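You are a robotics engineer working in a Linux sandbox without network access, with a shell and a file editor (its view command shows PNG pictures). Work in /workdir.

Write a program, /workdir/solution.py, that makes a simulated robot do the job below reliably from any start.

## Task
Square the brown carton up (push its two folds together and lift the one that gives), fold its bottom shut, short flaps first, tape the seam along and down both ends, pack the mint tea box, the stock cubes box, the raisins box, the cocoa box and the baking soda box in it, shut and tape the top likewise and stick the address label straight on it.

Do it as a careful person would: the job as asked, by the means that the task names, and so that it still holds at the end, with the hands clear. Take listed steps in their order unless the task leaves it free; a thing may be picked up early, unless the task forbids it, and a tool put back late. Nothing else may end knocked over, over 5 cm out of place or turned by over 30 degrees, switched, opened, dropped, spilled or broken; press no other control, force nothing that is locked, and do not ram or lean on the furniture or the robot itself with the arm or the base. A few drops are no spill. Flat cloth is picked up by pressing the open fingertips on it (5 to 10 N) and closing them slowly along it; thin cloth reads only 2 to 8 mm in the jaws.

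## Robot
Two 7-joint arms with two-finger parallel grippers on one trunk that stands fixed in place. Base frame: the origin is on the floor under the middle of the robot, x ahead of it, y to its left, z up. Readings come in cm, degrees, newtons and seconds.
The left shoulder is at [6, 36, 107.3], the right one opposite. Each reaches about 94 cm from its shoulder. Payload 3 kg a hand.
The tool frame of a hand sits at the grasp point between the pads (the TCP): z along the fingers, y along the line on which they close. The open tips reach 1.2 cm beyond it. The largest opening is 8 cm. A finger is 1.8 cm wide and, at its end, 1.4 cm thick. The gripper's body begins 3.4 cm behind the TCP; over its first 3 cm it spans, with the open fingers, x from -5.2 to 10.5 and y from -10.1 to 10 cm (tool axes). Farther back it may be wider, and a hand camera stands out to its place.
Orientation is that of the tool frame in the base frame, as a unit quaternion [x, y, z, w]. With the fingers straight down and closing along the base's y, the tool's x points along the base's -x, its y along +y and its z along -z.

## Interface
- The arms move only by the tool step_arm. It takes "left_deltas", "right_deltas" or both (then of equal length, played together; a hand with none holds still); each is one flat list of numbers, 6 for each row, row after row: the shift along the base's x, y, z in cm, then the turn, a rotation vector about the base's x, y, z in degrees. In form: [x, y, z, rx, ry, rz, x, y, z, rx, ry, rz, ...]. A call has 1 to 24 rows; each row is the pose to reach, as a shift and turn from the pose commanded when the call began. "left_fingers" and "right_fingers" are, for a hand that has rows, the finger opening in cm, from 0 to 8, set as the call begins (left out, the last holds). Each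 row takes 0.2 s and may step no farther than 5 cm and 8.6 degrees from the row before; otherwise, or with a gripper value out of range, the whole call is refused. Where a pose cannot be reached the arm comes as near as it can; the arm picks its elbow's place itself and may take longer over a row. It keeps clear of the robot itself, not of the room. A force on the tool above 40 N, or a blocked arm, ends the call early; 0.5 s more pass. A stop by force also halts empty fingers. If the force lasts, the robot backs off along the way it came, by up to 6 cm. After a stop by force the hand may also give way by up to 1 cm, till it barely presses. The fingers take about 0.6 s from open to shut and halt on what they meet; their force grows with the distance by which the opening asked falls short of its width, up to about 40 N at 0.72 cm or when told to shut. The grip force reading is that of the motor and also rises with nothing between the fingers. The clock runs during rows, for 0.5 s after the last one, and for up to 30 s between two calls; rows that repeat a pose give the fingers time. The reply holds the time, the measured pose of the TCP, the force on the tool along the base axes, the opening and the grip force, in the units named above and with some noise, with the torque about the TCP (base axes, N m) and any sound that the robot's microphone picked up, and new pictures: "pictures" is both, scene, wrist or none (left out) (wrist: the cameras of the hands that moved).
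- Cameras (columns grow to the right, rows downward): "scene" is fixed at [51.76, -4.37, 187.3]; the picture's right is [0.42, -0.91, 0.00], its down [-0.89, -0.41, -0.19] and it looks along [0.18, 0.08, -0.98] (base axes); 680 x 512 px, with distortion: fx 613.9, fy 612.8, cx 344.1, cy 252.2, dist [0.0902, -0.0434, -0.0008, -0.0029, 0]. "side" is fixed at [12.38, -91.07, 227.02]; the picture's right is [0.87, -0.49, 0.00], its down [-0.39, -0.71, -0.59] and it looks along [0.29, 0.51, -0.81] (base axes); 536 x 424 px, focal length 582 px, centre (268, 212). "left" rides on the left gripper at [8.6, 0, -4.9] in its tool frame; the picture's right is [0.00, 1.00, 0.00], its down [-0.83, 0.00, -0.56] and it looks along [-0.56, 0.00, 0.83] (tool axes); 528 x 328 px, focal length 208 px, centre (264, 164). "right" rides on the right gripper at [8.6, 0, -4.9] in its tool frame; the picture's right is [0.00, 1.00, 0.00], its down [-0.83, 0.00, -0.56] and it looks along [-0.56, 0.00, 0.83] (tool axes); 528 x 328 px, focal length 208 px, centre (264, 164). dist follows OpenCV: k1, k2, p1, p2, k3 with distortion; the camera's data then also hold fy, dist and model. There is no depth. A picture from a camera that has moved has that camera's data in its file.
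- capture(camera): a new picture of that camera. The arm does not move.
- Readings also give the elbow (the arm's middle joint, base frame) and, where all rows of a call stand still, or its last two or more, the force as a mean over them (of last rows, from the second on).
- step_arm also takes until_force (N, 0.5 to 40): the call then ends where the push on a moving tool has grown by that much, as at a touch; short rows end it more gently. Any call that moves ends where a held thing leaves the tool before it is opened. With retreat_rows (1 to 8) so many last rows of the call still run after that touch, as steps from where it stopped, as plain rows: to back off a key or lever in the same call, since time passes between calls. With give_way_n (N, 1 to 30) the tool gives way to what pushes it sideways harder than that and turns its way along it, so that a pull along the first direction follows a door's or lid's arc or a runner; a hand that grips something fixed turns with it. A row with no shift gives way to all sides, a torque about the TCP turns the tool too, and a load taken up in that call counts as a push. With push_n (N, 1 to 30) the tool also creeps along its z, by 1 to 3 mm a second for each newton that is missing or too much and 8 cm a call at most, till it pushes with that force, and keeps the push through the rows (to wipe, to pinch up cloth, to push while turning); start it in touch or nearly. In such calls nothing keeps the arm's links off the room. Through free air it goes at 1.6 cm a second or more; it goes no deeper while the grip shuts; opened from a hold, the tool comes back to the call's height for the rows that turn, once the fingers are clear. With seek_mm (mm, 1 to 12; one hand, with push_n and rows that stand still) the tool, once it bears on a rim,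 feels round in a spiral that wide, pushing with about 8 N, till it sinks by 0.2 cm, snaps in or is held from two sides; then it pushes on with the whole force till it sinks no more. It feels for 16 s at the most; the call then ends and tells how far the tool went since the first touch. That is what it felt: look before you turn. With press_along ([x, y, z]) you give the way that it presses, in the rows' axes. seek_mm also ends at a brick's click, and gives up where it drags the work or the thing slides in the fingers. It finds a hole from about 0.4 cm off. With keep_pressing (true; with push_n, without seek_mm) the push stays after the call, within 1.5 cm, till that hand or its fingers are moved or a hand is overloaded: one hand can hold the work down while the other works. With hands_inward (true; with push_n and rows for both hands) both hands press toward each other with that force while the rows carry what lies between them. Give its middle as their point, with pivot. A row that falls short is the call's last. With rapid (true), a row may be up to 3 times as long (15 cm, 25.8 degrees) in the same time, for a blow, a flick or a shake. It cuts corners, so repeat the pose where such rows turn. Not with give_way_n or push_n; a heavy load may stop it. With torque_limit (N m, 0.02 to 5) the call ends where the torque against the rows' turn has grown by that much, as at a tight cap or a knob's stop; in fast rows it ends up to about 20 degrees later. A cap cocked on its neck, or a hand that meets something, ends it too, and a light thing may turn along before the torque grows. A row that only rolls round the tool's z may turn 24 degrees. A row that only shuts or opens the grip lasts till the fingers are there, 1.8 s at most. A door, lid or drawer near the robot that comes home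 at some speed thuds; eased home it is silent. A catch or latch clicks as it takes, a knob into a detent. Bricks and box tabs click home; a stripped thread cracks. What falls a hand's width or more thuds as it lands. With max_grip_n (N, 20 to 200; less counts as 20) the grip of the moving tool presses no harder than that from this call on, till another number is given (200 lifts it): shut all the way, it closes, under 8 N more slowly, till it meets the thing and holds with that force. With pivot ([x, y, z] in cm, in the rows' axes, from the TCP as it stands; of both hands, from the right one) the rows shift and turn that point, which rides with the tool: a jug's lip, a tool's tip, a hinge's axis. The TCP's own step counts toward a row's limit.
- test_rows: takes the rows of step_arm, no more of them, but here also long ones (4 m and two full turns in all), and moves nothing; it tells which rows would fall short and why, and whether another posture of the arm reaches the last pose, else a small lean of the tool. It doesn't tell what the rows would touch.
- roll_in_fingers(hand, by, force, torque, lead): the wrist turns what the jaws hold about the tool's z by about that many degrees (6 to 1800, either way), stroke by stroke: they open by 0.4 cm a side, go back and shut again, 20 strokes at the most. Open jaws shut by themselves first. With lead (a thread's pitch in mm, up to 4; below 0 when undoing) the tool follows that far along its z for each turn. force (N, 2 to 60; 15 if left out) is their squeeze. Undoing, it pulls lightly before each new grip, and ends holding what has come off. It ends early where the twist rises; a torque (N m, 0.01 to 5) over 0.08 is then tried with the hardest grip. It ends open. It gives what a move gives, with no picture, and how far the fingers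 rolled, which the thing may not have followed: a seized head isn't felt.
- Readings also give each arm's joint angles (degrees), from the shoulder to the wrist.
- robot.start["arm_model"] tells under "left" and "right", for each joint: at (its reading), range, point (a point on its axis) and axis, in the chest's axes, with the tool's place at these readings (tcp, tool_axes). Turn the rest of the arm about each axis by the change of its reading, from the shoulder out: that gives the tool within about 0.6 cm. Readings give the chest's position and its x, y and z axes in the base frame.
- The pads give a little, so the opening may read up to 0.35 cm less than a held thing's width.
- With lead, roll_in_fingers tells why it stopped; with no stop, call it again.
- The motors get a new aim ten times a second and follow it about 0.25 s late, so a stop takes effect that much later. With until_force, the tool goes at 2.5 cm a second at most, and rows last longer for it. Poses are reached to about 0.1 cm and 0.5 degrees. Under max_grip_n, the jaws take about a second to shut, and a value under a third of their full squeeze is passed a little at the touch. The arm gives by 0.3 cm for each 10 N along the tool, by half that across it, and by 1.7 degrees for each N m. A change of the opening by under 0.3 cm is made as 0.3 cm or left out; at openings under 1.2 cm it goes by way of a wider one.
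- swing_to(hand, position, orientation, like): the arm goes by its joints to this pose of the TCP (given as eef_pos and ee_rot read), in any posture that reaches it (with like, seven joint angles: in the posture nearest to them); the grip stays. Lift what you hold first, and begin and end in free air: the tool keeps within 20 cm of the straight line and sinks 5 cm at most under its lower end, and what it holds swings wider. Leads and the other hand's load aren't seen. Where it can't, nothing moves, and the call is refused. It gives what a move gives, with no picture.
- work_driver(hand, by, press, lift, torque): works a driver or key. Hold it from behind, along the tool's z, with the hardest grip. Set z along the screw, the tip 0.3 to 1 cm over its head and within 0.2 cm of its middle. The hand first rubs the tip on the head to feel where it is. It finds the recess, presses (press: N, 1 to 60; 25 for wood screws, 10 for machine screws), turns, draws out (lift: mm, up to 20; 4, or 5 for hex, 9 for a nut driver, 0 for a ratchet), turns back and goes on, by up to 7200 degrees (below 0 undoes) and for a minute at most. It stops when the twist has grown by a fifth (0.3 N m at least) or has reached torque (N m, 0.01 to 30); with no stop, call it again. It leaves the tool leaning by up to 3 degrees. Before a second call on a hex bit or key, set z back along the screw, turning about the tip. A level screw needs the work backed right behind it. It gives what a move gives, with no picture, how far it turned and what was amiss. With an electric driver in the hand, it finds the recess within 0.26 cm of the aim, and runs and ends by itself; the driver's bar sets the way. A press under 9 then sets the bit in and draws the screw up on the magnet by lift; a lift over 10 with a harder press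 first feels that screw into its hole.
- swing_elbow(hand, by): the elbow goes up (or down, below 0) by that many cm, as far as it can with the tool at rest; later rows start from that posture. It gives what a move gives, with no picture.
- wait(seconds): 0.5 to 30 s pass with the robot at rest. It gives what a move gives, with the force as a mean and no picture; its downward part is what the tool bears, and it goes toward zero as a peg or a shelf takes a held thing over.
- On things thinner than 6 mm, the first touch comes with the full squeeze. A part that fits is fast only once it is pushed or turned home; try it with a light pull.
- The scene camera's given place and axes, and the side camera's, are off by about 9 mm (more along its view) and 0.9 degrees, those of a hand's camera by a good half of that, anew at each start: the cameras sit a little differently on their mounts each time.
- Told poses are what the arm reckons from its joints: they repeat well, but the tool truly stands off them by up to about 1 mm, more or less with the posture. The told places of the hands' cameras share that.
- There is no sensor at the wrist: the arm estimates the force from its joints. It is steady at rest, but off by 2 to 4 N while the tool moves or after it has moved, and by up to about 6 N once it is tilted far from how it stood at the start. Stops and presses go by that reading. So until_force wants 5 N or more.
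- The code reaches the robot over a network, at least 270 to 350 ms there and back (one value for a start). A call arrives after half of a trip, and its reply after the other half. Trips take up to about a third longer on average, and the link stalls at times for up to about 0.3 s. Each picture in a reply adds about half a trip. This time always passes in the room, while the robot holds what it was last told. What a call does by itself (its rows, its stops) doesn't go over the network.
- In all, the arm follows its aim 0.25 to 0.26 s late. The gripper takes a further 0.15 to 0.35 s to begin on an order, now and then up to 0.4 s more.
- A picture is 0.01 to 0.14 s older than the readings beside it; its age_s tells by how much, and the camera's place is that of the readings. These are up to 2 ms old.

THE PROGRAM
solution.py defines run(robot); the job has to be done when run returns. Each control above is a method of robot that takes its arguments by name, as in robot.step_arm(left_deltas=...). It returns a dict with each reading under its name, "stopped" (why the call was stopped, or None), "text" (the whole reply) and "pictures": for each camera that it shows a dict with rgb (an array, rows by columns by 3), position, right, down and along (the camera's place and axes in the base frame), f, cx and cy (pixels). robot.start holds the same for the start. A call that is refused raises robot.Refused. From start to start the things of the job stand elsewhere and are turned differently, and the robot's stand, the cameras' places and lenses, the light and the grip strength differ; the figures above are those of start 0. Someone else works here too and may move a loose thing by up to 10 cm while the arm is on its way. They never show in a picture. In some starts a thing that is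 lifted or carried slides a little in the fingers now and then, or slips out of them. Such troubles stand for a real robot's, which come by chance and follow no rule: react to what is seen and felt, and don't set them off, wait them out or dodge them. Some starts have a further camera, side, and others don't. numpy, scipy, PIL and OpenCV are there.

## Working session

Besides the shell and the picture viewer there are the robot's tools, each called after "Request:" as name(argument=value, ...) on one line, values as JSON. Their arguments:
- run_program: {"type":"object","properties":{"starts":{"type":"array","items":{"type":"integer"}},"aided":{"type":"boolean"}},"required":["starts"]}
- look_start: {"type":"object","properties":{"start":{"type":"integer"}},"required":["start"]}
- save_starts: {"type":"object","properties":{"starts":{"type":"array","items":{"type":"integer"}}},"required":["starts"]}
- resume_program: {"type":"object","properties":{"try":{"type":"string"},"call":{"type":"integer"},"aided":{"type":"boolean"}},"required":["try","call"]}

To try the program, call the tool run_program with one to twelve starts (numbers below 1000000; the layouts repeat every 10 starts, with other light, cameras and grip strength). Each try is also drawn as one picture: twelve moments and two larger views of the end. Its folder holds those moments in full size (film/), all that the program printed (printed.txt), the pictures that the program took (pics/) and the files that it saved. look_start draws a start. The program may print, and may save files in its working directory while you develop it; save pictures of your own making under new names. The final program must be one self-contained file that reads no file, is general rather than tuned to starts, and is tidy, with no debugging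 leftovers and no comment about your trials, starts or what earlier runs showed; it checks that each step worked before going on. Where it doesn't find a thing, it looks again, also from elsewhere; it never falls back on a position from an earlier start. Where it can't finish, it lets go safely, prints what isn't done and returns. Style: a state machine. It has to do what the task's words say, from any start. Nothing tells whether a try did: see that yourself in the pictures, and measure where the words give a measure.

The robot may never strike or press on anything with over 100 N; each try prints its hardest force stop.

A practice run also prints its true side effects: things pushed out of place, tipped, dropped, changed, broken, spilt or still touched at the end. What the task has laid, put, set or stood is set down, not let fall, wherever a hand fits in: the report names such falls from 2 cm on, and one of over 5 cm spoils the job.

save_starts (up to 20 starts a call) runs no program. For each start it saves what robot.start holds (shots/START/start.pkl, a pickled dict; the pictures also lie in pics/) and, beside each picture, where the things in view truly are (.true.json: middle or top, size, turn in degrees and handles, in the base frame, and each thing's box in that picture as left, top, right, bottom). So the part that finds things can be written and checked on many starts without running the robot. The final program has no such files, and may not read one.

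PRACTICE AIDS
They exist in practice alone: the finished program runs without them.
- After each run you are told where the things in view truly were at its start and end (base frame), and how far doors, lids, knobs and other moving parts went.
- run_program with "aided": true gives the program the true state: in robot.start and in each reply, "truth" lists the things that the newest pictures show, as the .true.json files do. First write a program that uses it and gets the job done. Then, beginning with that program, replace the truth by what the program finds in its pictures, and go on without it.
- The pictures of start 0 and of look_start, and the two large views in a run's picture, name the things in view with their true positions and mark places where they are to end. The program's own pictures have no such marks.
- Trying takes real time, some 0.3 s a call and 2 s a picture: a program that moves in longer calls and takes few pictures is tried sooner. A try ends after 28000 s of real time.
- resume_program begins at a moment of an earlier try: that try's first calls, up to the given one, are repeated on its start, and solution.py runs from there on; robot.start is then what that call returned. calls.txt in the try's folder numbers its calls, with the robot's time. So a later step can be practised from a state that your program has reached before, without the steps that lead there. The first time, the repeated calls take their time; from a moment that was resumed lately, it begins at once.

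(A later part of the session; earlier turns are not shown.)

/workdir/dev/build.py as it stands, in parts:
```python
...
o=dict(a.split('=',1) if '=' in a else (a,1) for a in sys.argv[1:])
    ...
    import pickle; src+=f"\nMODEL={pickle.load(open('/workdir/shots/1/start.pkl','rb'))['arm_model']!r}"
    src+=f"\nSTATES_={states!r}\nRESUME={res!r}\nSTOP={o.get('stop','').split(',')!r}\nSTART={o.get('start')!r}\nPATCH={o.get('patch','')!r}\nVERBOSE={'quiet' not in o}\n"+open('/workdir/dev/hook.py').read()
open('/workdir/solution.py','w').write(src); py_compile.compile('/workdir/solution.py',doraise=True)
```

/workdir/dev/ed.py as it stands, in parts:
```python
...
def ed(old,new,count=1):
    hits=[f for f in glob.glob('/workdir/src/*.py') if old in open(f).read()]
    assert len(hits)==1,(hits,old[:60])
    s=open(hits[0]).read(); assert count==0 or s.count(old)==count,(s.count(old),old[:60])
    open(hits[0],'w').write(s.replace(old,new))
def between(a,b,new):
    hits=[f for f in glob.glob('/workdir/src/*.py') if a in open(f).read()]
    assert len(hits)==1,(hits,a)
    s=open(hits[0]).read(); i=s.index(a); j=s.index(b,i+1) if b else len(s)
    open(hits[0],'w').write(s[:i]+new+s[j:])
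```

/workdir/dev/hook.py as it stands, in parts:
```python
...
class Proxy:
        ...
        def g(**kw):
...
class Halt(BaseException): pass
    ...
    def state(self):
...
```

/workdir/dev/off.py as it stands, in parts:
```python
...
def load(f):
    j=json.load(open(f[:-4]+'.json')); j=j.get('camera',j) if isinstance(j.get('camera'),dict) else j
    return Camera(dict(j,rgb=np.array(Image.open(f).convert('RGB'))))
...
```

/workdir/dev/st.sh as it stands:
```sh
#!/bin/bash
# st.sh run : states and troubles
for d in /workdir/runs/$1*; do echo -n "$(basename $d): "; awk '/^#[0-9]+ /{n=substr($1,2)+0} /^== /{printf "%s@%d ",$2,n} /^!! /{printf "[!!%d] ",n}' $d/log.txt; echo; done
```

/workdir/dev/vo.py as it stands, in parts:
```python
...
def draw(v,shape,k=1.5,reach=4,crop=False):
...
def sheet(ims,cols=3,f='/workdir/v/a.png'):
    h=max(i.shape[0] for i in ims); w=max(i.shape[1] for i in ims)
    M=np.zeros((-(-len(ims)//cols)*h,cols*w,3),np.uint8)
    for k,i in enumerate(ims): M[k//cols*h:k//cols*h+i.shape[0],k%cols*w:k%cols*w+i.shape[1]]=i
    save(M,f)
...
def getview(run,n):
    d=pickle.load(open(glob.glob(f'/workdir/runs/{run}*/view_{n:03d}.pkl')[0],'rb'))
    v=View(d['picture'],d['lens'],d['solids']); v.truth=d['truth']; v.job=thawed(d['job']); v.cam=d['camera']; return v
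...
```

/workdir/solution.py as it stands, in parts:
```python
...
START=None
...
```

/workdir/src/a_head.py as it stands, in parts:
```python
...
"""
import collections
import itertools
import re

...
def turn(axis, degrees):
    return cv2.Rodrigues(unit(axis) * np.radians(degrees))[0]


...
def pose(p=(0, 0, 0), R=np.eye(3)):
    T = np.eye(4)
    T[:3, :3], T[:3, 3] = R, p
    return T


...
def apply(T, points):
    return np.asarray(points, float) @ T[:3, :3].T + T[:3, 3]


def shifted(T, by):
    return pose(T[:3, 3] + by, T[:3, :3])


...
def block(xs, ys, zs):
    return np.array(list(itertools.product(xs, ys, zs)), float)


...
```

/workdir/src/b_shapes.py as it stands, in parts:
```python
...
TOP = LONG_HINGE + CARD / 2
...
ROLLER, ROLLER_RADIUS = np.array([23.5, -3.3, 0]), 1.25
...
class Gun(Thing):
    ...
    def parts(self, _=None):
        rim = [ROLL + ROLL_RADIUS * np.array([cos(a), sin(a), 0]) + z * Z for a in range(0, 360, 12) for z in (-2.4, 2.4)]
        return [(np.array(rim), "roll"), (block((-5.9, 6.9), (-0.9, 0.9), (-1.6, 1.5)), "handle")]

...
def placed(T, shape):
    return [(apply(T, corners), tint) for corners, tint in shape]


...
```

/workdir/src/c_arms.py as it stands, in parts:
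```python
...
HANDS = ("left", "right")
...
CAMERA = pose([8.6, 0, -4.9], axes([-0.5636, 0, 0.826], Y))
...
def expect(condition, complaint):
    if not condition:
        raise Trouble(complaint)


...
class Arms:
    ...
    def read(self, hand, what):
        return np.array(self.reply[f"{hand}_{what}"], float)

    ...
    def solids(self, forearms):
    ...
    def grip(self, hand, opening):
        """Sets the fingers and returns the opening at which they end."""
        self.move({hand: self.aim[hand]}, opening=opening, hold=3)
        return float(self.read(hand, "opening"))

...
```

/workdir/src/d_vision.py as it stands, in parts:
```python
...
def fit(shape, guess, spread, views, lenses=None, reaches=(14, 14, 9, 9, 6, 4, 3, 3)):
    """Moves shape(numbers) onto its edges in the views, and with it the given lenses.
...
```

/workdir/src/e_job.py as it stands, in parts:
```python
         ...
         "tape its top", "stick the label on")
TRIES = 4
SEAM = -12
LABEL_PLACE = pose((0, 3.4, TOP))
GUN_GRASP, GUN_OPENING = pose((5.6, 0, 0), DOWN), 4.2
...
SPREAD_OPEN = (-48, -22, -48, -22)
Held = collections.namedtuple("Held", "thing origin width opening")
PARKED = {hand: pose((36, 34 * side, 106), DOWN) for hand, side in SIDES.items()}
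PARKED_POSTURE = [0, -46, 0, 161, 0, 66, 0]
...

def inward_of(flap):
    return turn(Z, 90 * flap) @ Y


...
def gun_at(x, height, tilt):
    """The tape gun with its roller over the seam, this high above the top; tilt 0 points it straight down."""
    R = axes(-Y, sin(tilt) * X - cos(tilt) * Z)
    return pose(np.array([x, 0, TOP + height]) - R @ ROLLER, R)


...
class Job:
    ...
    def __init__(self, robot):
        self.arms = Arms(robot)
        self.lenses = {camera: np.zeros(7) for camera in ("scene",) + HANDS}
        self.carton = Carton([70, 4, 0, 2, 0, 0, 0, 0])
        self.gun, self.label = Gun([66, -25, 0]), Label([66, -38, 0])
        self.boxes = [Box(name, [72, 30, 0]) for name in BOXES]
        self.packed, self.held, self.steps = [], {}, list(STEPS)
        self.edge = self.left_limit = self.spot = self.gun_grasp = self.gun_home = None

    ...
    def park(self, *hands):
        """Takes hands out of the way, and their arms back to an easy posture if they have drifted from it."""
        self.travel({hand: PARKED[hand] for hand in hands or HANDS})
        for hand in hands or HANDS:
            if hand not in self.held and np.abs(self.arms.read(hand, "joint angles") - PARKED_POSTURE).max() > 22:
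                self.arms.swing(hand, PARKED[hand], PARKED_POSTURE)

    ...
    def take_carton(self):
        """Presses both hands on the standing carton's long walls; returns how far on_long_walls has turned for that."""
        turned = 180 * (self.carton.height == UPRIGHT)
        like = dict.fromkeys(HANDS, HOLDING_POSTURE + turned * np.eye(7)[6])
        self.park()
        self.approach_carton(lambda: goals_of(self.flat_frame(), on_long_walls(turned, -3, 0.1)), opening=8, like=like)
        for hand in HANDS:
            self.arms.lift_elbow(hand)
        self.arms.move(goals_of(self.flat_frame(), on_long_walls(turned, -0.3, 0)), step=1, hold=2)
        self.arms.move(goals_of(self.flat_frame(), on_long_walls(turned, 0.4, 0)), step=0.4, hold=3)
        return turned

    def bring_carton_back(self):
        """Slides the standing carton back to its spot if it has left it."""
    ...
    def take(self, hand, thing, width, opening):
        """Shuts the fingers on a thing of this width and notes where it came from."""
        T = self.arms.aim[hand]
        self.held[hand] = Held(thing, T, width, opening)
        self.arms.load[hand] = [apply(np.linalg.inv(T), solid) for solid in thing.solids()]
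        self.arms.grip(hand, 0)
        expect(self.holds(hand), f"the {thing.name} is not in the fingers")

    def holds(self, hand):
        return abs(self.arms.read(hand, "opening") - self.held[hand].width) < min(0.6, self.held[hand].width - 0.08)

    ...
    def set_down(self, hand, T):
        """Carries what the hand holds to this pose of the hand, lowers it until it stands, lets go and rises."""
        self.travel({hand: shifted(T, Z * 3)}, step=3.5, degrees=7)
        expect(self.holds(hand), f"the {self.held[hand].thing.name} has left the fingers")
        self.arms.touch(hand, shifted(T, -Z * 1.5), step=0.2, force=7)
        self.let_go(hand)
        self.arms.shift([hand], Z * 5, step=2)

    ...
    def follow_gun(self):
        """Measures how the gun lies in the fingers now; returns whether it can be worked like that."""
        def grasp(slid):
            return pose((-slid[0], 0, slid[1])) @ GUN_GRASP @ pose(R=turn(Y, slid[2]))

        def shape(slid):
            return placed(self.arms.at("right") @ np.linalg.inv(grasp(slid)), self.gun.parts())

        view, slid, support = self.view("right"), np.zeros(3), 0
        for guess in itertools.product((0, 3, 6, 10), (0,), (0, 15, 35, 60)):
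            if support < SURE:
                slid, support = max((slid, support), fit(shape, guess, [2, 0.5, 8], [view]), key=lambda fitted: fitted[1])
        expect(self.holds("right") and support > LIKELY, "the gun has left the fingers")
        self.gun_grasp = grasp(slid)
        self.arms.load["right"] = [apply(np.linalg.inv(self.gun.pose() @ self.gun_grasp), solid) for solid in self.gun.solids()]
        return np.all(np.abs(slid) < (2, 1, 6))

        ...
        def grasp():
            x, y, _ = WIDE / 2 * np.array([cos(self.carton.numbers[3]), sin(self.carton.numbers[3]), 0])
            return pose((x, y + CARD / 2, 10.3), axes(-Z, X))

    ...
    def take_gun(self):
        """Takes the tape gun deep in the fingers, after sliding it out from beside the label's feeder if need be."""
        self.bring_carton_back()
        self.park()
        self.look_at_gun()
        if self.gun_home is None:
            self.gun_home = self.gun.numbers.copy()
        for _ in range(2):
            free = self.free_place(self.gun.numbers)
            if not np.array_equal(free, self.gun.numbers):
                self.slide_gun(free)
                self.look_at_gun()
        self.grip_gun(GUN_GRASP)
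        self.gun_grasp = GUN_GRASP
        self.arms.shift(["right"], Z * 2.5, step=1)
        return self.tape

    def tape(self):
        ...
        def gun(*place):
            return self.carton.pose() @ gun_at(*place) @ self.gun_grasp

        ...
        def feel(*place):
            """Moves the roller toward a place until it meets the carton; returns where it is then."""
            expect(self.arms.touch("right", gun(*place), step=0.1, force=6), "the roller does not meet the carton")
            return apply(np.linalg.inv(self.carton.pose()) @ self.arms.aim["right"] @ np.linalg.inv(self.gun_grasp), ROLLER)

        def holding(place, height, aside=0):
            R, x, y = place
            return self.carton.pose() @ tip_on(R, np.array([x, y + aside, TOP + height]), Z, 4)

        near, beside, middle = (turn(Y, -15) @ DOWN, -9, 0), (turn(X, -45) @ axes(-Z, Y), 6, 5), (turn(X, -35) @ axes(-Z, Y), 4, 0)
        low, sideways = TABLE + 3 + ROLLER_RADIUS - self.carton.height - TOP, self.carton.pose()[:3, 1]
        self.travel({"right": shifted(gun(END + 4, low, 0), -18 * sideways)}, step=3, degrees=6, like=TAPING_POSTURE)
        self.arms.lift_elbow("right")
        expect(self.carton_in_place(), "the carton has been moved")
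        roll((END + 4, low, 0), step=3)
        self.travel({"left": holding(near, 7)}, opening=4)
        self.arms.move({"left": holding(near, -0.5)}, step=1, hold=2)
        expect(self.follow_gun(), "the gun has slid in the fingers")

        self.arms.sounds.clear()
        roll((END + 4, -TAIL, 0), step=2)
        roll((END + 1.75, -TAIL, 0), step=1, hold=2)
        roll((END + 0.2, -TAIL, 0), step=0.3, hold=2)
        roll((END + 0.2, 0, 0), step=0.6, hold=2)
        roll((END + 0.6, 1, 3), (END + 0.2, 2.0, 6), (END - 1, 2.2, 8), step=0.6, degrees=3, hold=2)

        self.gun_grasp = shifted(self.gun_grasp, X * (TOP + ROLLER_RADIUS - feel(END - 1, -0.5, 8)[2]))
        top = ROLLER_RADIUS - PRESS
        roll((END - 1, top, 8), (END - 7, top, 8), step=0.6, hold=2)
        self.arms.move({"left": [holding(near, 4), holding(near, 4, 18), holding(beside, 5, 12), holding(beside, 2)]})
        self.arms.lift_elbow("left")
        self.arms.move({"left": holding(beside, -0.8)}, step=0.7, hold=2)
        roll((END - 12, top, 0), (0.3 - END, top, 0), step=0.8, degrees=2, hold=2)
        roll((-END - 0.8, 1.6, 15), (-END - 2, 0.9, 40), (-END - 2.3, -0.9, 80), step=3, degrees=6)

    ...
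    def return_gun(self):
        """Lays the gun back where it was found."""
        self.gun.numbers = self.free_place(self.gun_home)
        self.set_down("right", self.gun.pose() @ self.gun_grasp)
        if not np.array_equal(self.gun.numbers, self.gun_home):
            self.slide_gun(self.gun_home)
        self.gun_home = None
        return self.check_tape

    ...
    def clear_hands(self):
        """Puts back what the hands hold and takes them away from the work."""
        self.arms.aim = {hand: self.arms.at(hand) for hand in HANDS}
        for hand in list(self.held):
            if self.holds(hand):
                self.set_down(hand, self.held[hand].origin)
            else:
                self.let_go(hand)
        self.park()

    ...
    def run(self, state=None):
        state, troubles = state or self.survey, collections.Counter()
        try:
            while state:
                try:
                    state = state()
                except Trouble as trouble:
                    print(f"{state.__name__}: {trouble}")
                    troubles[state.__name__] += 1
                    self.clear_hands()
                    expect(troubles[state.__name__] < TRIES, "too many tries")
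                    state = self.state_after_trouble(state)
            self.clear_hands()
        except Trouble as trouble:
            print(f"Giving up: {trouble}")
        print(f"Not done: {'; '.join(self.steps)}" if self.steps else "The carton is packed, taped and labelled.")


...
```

```bash
cd /workdir/dev; cat hook.py; ls ../runs | tail -12; ./st.sh 062; ls ../runs/062*/ | head -40; cat t11.py | head -40
```

```text
# ---- development only
import sys, pickle, base64, time, traceback, zlib
np.set_printoptions(precision=1, suppress=True, linewidth=200)
class Proxy:
    def __init__(self, robot, calls=0):
        self.r, self.calls, self.start, self.Refused, self.truth = robot, calls, robot.start, robot.Refused, {}
        self.log = open("log.txt", "w")
    def __getattr__(self, name):
        f = getattr(self.r, name)
        def g(**kw):
            try: out = f(**kw)
            except self.Refused as e:
                self.calls += 1; self.log.write(f"#{self.calls} {name} REFUSED {e}\n"); raise
            self.calls += 1
            for t in out.get("truth", []) or []: self.truth[t["name"]] = t
            s = f"#{self.calls} {name} " + " ".join(f"{k}={v}" for k, v in kw.items() if "deltas" not in k and k not in ("position", "orientation", "like"))
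            if name != "capture":
                s += f" t={out['clock']}"
                for h in HANDS:
                    if h + "_deltas" in kw or kw.get("hand") == h or name == "wait":
                        s += f" |{h[0]} n={len(kw.get(h + '_deltas', [])) // 6} p={np.array(out[h+'_eef_pos'])} F={np.array(out[h+'_wrist_force'])} M={np.round(out[h+'_moment'],2).tolist()} o={out[h+'_opening']} q={np.round(out[h+'_joint angles']).astype(int).tolist()}"
                s += " " + " ; ".join(l[:200] for l in out["text"].split("\n") if l and not l.startswith(("clock", "left_", "right_", "chest", "left joints", "right joints")))
            self.log.write(s + "\n"); self.log.flush()
            return out
        return g
_view = Job.view
def view(self, camera):
    P = self.arms.robot
    picture = P.capture(camera=camera)["pictures"][camera]
    solids = self.arms.solids(forearms=camera == "scene")
    pickle.dump(dict(picture=picture, camera=camera, solids=solids, lens=self.lenses[camera].copy(), truth=dict(P.truth), job=frozen(self)), open(f"view_{P.calls:03d}.pkl", "wb"))
    return View(picture, self.lenses[camera], solids)
Job.view = view
_fit = fit
def fit(shape, guess, spread, views, *a, **k):
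    out = _fit(shape, guess, spread, views, *a, **k)
    if PROXY: PROXY.log.write(f"    fit {getattr(getattr(shape, '__self__', None), 'name', '?')} {len(views)} views {np.array(guess)} -> {out[0]} {out[1]:.2f}\n")
    return out
def frozen(o):
    if isinstance(o, (Job, Thing, Arms, Kinematics)):
        return ("obj", type(o).__name__, {k: frozen(v) for k, v in o.__dict__.items() if k not in ("robot", "reply")})
    if isinstance(o, Held): return ("held", o.thing.name, o[1:])
    if isinstance(o, list): return [frozen(v) for v in o]
    if isinstance(o, dict): return {k: frozen(v) for k, v in o.items()}
    return o
def thawed(o):
    if isinstance(o, tuple) and len(o) == 3 and isinstance(o[0], str) and o[0] == "obj":
        t = object.__new__(globals()[o[1]]); t.__dict__.update({k: thawed(v) for k, v in o[2].items()}); return t
    if isinstance(o, list): return [thawed(v) for v in o]
    if isinstance(o, dict): return {k: thawed(v) for k, v in o.items()}
    return o
PROXY = None
class Halt(BaseException): pass
def watch(name):
    method = getattr(Job, name)
    def state(self):
        P = self.arms.robot
        pickle.dump((name, P.calls, frozen(self)), open(f"state_{P.calls:03d}_{name}.pkl", "wb"))
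        if name in STOP and P.calls > FIRST: raise Halt
        P.log.write(f"== {name}\n"); t0 = time.process_time()
        try:
            return method(self)
        except Trouble as e:
            P.log.write(f"!! {e}\n"); raise
        finally:
            flaps = {"".join(w[0] for w in n.split()[2:]): round(t["now"]) for n, t in P.truth.items() if "now" in t and "carton" in n}
            P.log.write(f"   carton {self.carton.numbers} {flaps} cpu {time.process_time() - t0:.1f}\n")
    state.__name__, state.__doc__ = name, method.__doc__
    setattr(Job, name, state)
for _name in STATES_: watch(_name)
def run(robot):
    global PROXY, FIRST
    if RESUME:
        name, FIRST, job = pickle.loads(zlib.decompress(base64.b64decode(RESUME)))
        PROXY = Proxy(robot, FIRST); job = thawed(job)
        job.arms.robot, job.arms.reply = PROXY, robot.start
        if "clock" not in robot.start: job.arms.reply = robot.wait(seconds=0.5); PROXY.calls += 1
        job.held = {h: Held(next(t for t in job.things() if t.name == v[1]), *v[2]) for h, v in job.__dict__.get("held", {}).items()}
        name = START or name
        PROXY.start = dict(job.arms.reply, arm_model=MODEL); fresh = Job(PROXY)
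        job.arms.kinematics = fresh.arms.kinematics
        for a, b in [(job, fresh), (job.arms, fresh.arms), (job.gun, fresh.gun), (job.label, fresh.label), (job.carton, fresh.carton)] + [(box, Box(box.name, box.numbers)) for box in job.boxes + job.packed]:
            for k, v in b.__dict__.items(): a.__dict__.setdefault(k, v)
    else:
        PROXY = Proxy(robot); job, name, FIRST = Job(PROXY), "survey", 0
    try:
        exec(PATCH, globals() | dict(job=job))
        job.run(getattr(job, name))
    except Halt: print("halted")
    except Exception: print(' < '.join(f'{f.name}:{f.line[:60]}' for f in traceback.extract_tb(sys.exc_info()[2])[::-1][:5]), repr(sys.exc_info()[1]))
052_start17
052_start19
053_start12
054_start16
055_start16
056_start16
057_start16
058_start16
059_start16
060_start13
061_start13
062_start16
062_start16: take_gun@0 tape@104 [!!112] take_gun@122 tape@131 return_gun@157 
calls.txt
film
film.png
log.txt
pics
printed.txt
solution.py
state_089_take_gun.pkl
state_104_tape.pkl
state_122_take_gun.pkl
state_131_tape.pkl
state_157_return_gun.pkl
state_167_check_tape.pkl
view_092.pkl
view_100.pkl
view_108.pkl
view_112.pkl
view_120.pkl
view_121.pkl
view_122.pkl
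view_125.pkl
view_127.pkl
view_135.pkl
view_139.pkl
exec(open('/workdir/dev/vo.py').read())
ims=[]
for n,slid in ((112,[3.4,-.7,1.6]),(139,[.5,.3,.2])):
    v=getview('062_start16',n); T=v.told@np.linalg.inv(CAMERA)
    g=pose((-slid[0], 0, slid[1])) @ GUN_GRASP @ pose(R=turn(Y, slid[2]))
    ims.append(draw(v,placed(T@np.linalg.inv(g),v.job.gun.parts()),k=1.3))
sheet(ims,2)
```

```bash
cd /workdir/dev; cat > t13.py <<'E'
exec(open('/workdir/dev/vo.py').read())
ims=[]
def handle(w,top,bot,r,x0=-5.9,x1=6.9):
    return np.vstack([block((x0+r,x1),(-w,w),(bot+r,top-r)),block((x0+r,x1),(-w+r,w-r),(bot,top)),block((x0,x1),(-w+r,w-r),(bot+r,top-r))])
for w,r in ((0.9,0.01),(1.1,0.3),(1.1,0.5),(1.1,0.7),(1.1,0.1)):
  out=[]
  for n,slid in ((112,[3.4,-.7,1.6]),(139,[.5,.3,.2])):
    v=getview('062_start16',n); T=v.told@np.linalg.inv(CAMERA)
    parts=[v.job.gun.parts()[0],(handle(w,1.6,-1.6,r),'handle')]
    def shape(s): return placed(T@np.linalg.inv(pose((-s[0], 0, s[1])) @ GUN_GRASP @ pose(R=turn(Y, s[2]))),parts)
    s,sup=fit(shape,slid,[2,.5,8],[v]); out.append((s,round(sup,2)))
    if (w,r)==(1.1,0.3): ims.append(draw(v,shape(s),k=1.3))
  for n in (92,100,125,127):
    v=getview('062_start16',n); g=v.job.gun
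    s,sup=fit(lambda q: placed(g.pose(q),parts),g.numbers,g.spread,[v]); out.append((s,round(sup,2)))
    if (w,r)==(1.1,0.3) and n in (92,127): ims.append(draw(v,placed(g.pose(s),parts),k=1.3))
  print(w,r,out)
sheet(ims,2)
E
python3 t13.py
```

```text
0.9 0.01 [(array([ 3.28, -0.6 , -2.69]), np.float64(0.89)), (array([ 0.12, -0.02, -0.62]), np.float64(1.0)), (array([ 59.8 , -25.36,  -0.8 ]), np.float64(0.75)), (array([ 58.76, -21.36,  -0.48]), np.float64(0.81)), (array([ 62.1 , -21.47,   0.13]), np.float64(0.76)), (array([ 62.31, -21.49,   0.38]), np.float64(0.75))]
1.1 0.3 [(array([ 3.31, -0.27, -1.68]), np.float64(1.0)), (array([0.12, 0.32, 1.18]), np.float64(1.0)), (array([ 59.78, -25.21,  -1.39]), np.float64(0.79)), (array([ 58.73, -21.21,  -1.06]), np.float64(0.66)), (array([ 59.98, -21.43,   1.71]), np.float64(0.48)), (array([ 62.27, -21.34,  -0.22]), np.float64(0.76))]
1.1 0.5 [(array([ 3.2 , -0.87,  2.07]), np.float64(0.92)), (array([0.12, 0.17, 0.77]), np.float64(1.0)), (array([ 59.78, -25.23,  -1.32]), np.float64(0.83)), (array([ 58.73, -21.23,  -0.98]), np.float64(0.81)), (array([ 62.06, -21.34,  -0.22]), np.float64(0.8)), (array([ 62.29, -21.43,   0.27]), np.float64(0.81))]
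1.1 0.7 [(array([ 2.93, -0.7 , -1.44]), np.float64(0.81)), (array([0.12, 0.06, 0.08]), np.float64(1.0)), (array([ 59.79, -25.27,  -1.13]), np.float64(0.82)), (array([ 58.75, -21.25,  -0.86]), np.float64(0.82)), (array([ 62.04, -21.38,   0.01]), np.float64(0.76)), (array([ 62.29, -21.42,   0.22]), np.float64(0.83))]
1.1 0.1 [(array([ 3.53, -0.22, -0.34]), np.float64(0.78)), (array([0.12, 0.55, 0.89]), np.float64(1.0)), (array([ 59.77, -25.2 ,  -1.46]), np.float64(0.62)), (array([ 58.73, -21.2 ,  -1.1 ]), np.float64(0.64)), (array([ 59.99, -21.43,   1.93]), np.float64(0.45)), (array([ 62.27, -21.33,  -0.26]), np.float64(0.66))]
```

View /workdir/v/a.png

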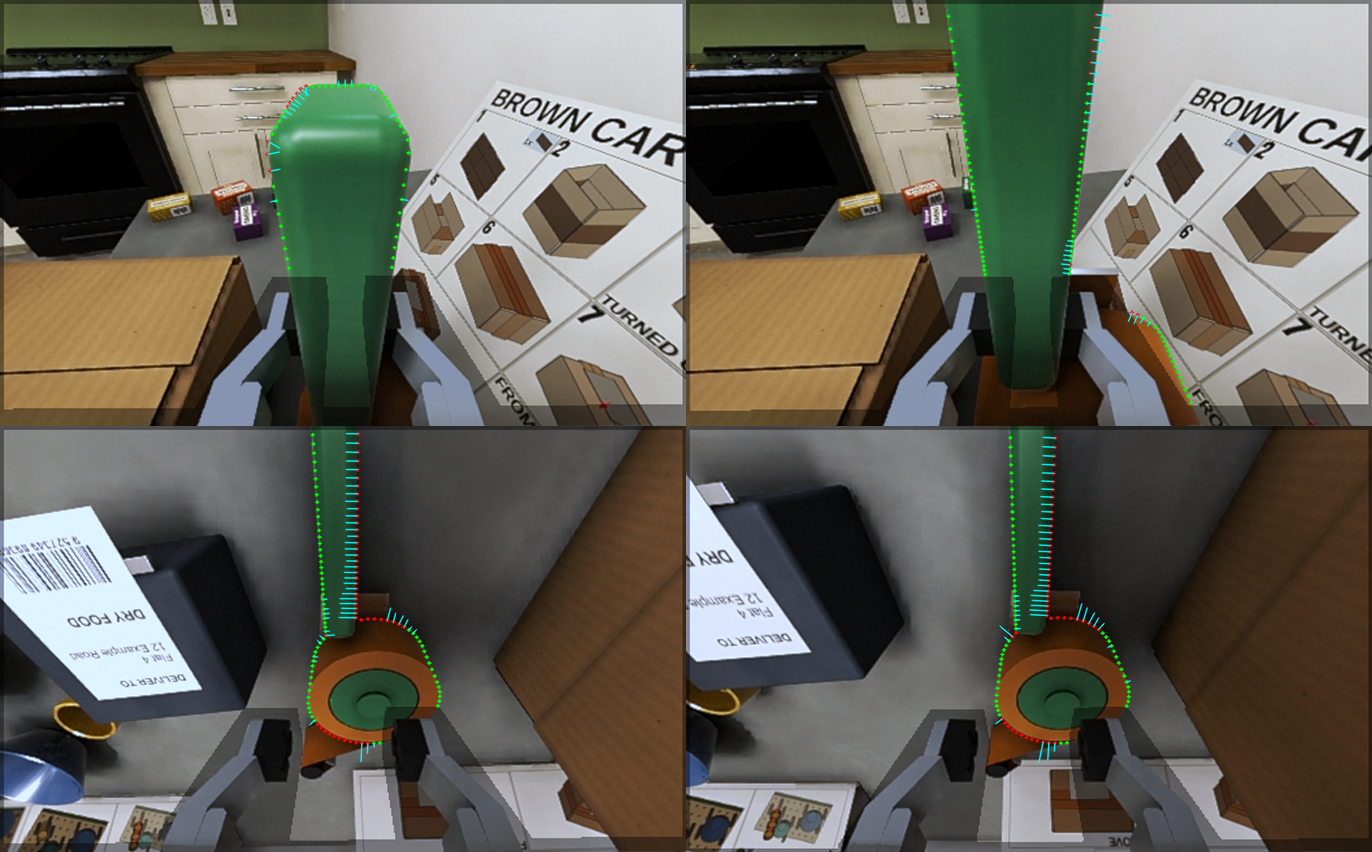

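```bash
cd /workdir/dev; cat ed.py; cat > e34.py <<'E'
from ed import *
ed('''        return [(np.array(rim), "roll"), (block((-5.9, 6.9), (-0.9, 0.9), (-1.6, 1.5)), "handle")]''',
'''        handle = np.vstack([block((-5.3, 6.9), (-1.1, 1.1), (-1, 1)), block((-5.3, 6.9), (-0.45, 0.45), (-1.6, 1.6)),
                            block((-5.9,), (-0.45, 0.45), (-1, 1))])
        return [(np.array(rim), "roll"), (handle, "handle")]''')
ed('''Held = collections.namedtuple("Held", "thing origin width opening")
''','')
ed('''import collections
''','''import collections
import dataclasses
''')
ed('''def inward_of(flap):''','''@dataclasses.dataclass
class Held:
    """A thing in a hand: the hand's pose in the thing's frame, the width gripped and the opening that frees it."""
    thing: Thing
    grasp: np.ndarray
    width: float
    opening: float


def inward_of(flap):''')
between('''        """Shuts the fingers on a thing of this width and notes where it came from."""''','''        self.arms.grip(hand, 0)
        expect(self.holds(hand), f"the {thing.name} is not in''','''        """Shuts the fingers on a thing of this width."""
        self.held[hand] = Held(thing, None, width, opening)
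        self.note_grasp(hand, np.linalg.inv(thing.pose()) @ self.arms.aim[hand])
''')
ed('''    def holds(self, hand):''','''    def note_grasp(self, hand, grasp):
        thing, self.held[hand].grasp = self.held[hand].thing, grasp
        self.arms.load[hand] = [apply(np.linalg.inv(thing.pose() @ grasp), solid) for solid in thing.solids()]

    def holds(self, hand):''')
ed('''        self.gun_grasp = grasp(slid)
        self.arms.load["right"] = [apply(np.linalg.inv(self.gun.pose() @ self.gun_grasp), solid) for solid in self.gun.solids()]
''','''        self.note_grasp("right", grasp(slid))
''')
ed('''        self.gun_grasp = GUN_GRASP
''','')
ed('''self.spot = self.gun_grasp = self.gun_home''','''self.spot = self.gun_home''')
ed('''            return self.carton.pose() @ gun_at(*place) @ self.gun_grasp''','''            return self.carton.pose() @ gun_at(*place) @ held.grasp''')
ed('''@ np.linalg.inv(self.gun_grasp), ROLLER)''','''@ np.linalg.inv(held.grasp), ROLLER)''')
ed('''        self.gun_grasp = shifted(self.gun_grasp, X * (TOP''','''        held.grasp = shifted(held.grasp, X * (TOP''')
ed('''        near, beside, middle = (turn(Y, -15)''','''        held = self.held["right"]
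        near, beside, middle = (turn(Y, -15)''')
ed('''self.set_down("right", self.gun.pose() @ self.gun_grasp)''','''self.set_down("right", self.gun.pose() @ self.held["right"].grasp)''')
ed('''        for hand in list(self.held):
            if self.holds(hand):
                self.set_down(hand, self.held[hand].origin)
''','''        for hand in HANDS:
            if hand not in self.held and self.held:
                self.park(hand)
        for hand, held in list(self.held.items()):
            if self.holds(hand):
                self.set_down(hand, held.thing.pose() @ held.grasp)
''')
ed('''        state, troubles = state or self.survey, collections.Counter()
        try:
            while state:
                try:
''','''        state, troubles, visits = state or self.survey, collections.Counter(), collections.Counter()
        try:
            while state:
                visits[state.__name__] += 1
                expect(visits[state.__name__] < VISITS, f"{state.__name__} does not come to an end")
                try:
''')
ed('''TRIES = 4
''','''TRIES, VISITS = 4, 25
''')
E
python3 e34.py; python3 - <<'E'
s=open('/workdir/dev/hook.py').read()
s=s.replace('''    if isinstance(o, Held): return ("held", o.thing.name, o[1:])''','''    if isinstance(o, Held): return ("held2", o.thing.name, (o.grasp, o.width, o.opening))''')
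s=s.replace('''        name = START or name
''','''        for h, v in job.held.items():
            if abs(v.grasp[2, 3]) > 40: v.grasp = np.linalg.inv(v.thing.pose()) @ v.grasp
        name = START or name
''')
open('/workdir/dev/hook.py','w').write(s)
E
./build.py; grep -n "gun_grasp" ../src/*.py; sed -n '/def take(/,/def holds/p' ../src/e_job.py
```

```text
import glob
def ed(old,new,count=1):
    hits=[f for f in glob.glob('/workdir/src/*.py') if old in open(f).read()]
    assert len(hits)==1,(hits,old[:60])
    s=open(hits[0]).read(); assert count==0 or s.count(old)==count,(s.count(old),old[:60])
    open(hits[0],'w').write(s.replace(old,new))
def between(a,b,new):
    hits=[f for f in glob.glob('/workdir/src/*.py') if a in open(f).read()]
    assert len(hits)==1,(hits,a)
    s=open(hits[0]).read(); i=s.index(a); j=s.index(b,i+1) if b else len(s)
    open(hits[0],'w').write(s[:i]+new+s[j:])
    def take(self, hand, thing, width, opening):
        """Shuts the fingers on a thing of this width."""
        self.held[hand] = Held(thing, None, width, opening)
        self.note_grasp(hand, np.linalg.inv(thing.pose()) @ self.arms.aim[hand])
        self.arms.grip(hand, 0)
        expect(self.holds(hand), f"the {thing.name} is not in the fingers")

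    def note_grasp(self, hand, grasp):
        thing, self.held[hand].grasp = self.held[hand].thing, grasp
        self.arms.load[hand] = [apply(np.linalg.inv(thing.pose() @ grasp), solid) for solid in thing.solids()]

    def holds(self, hand):
```

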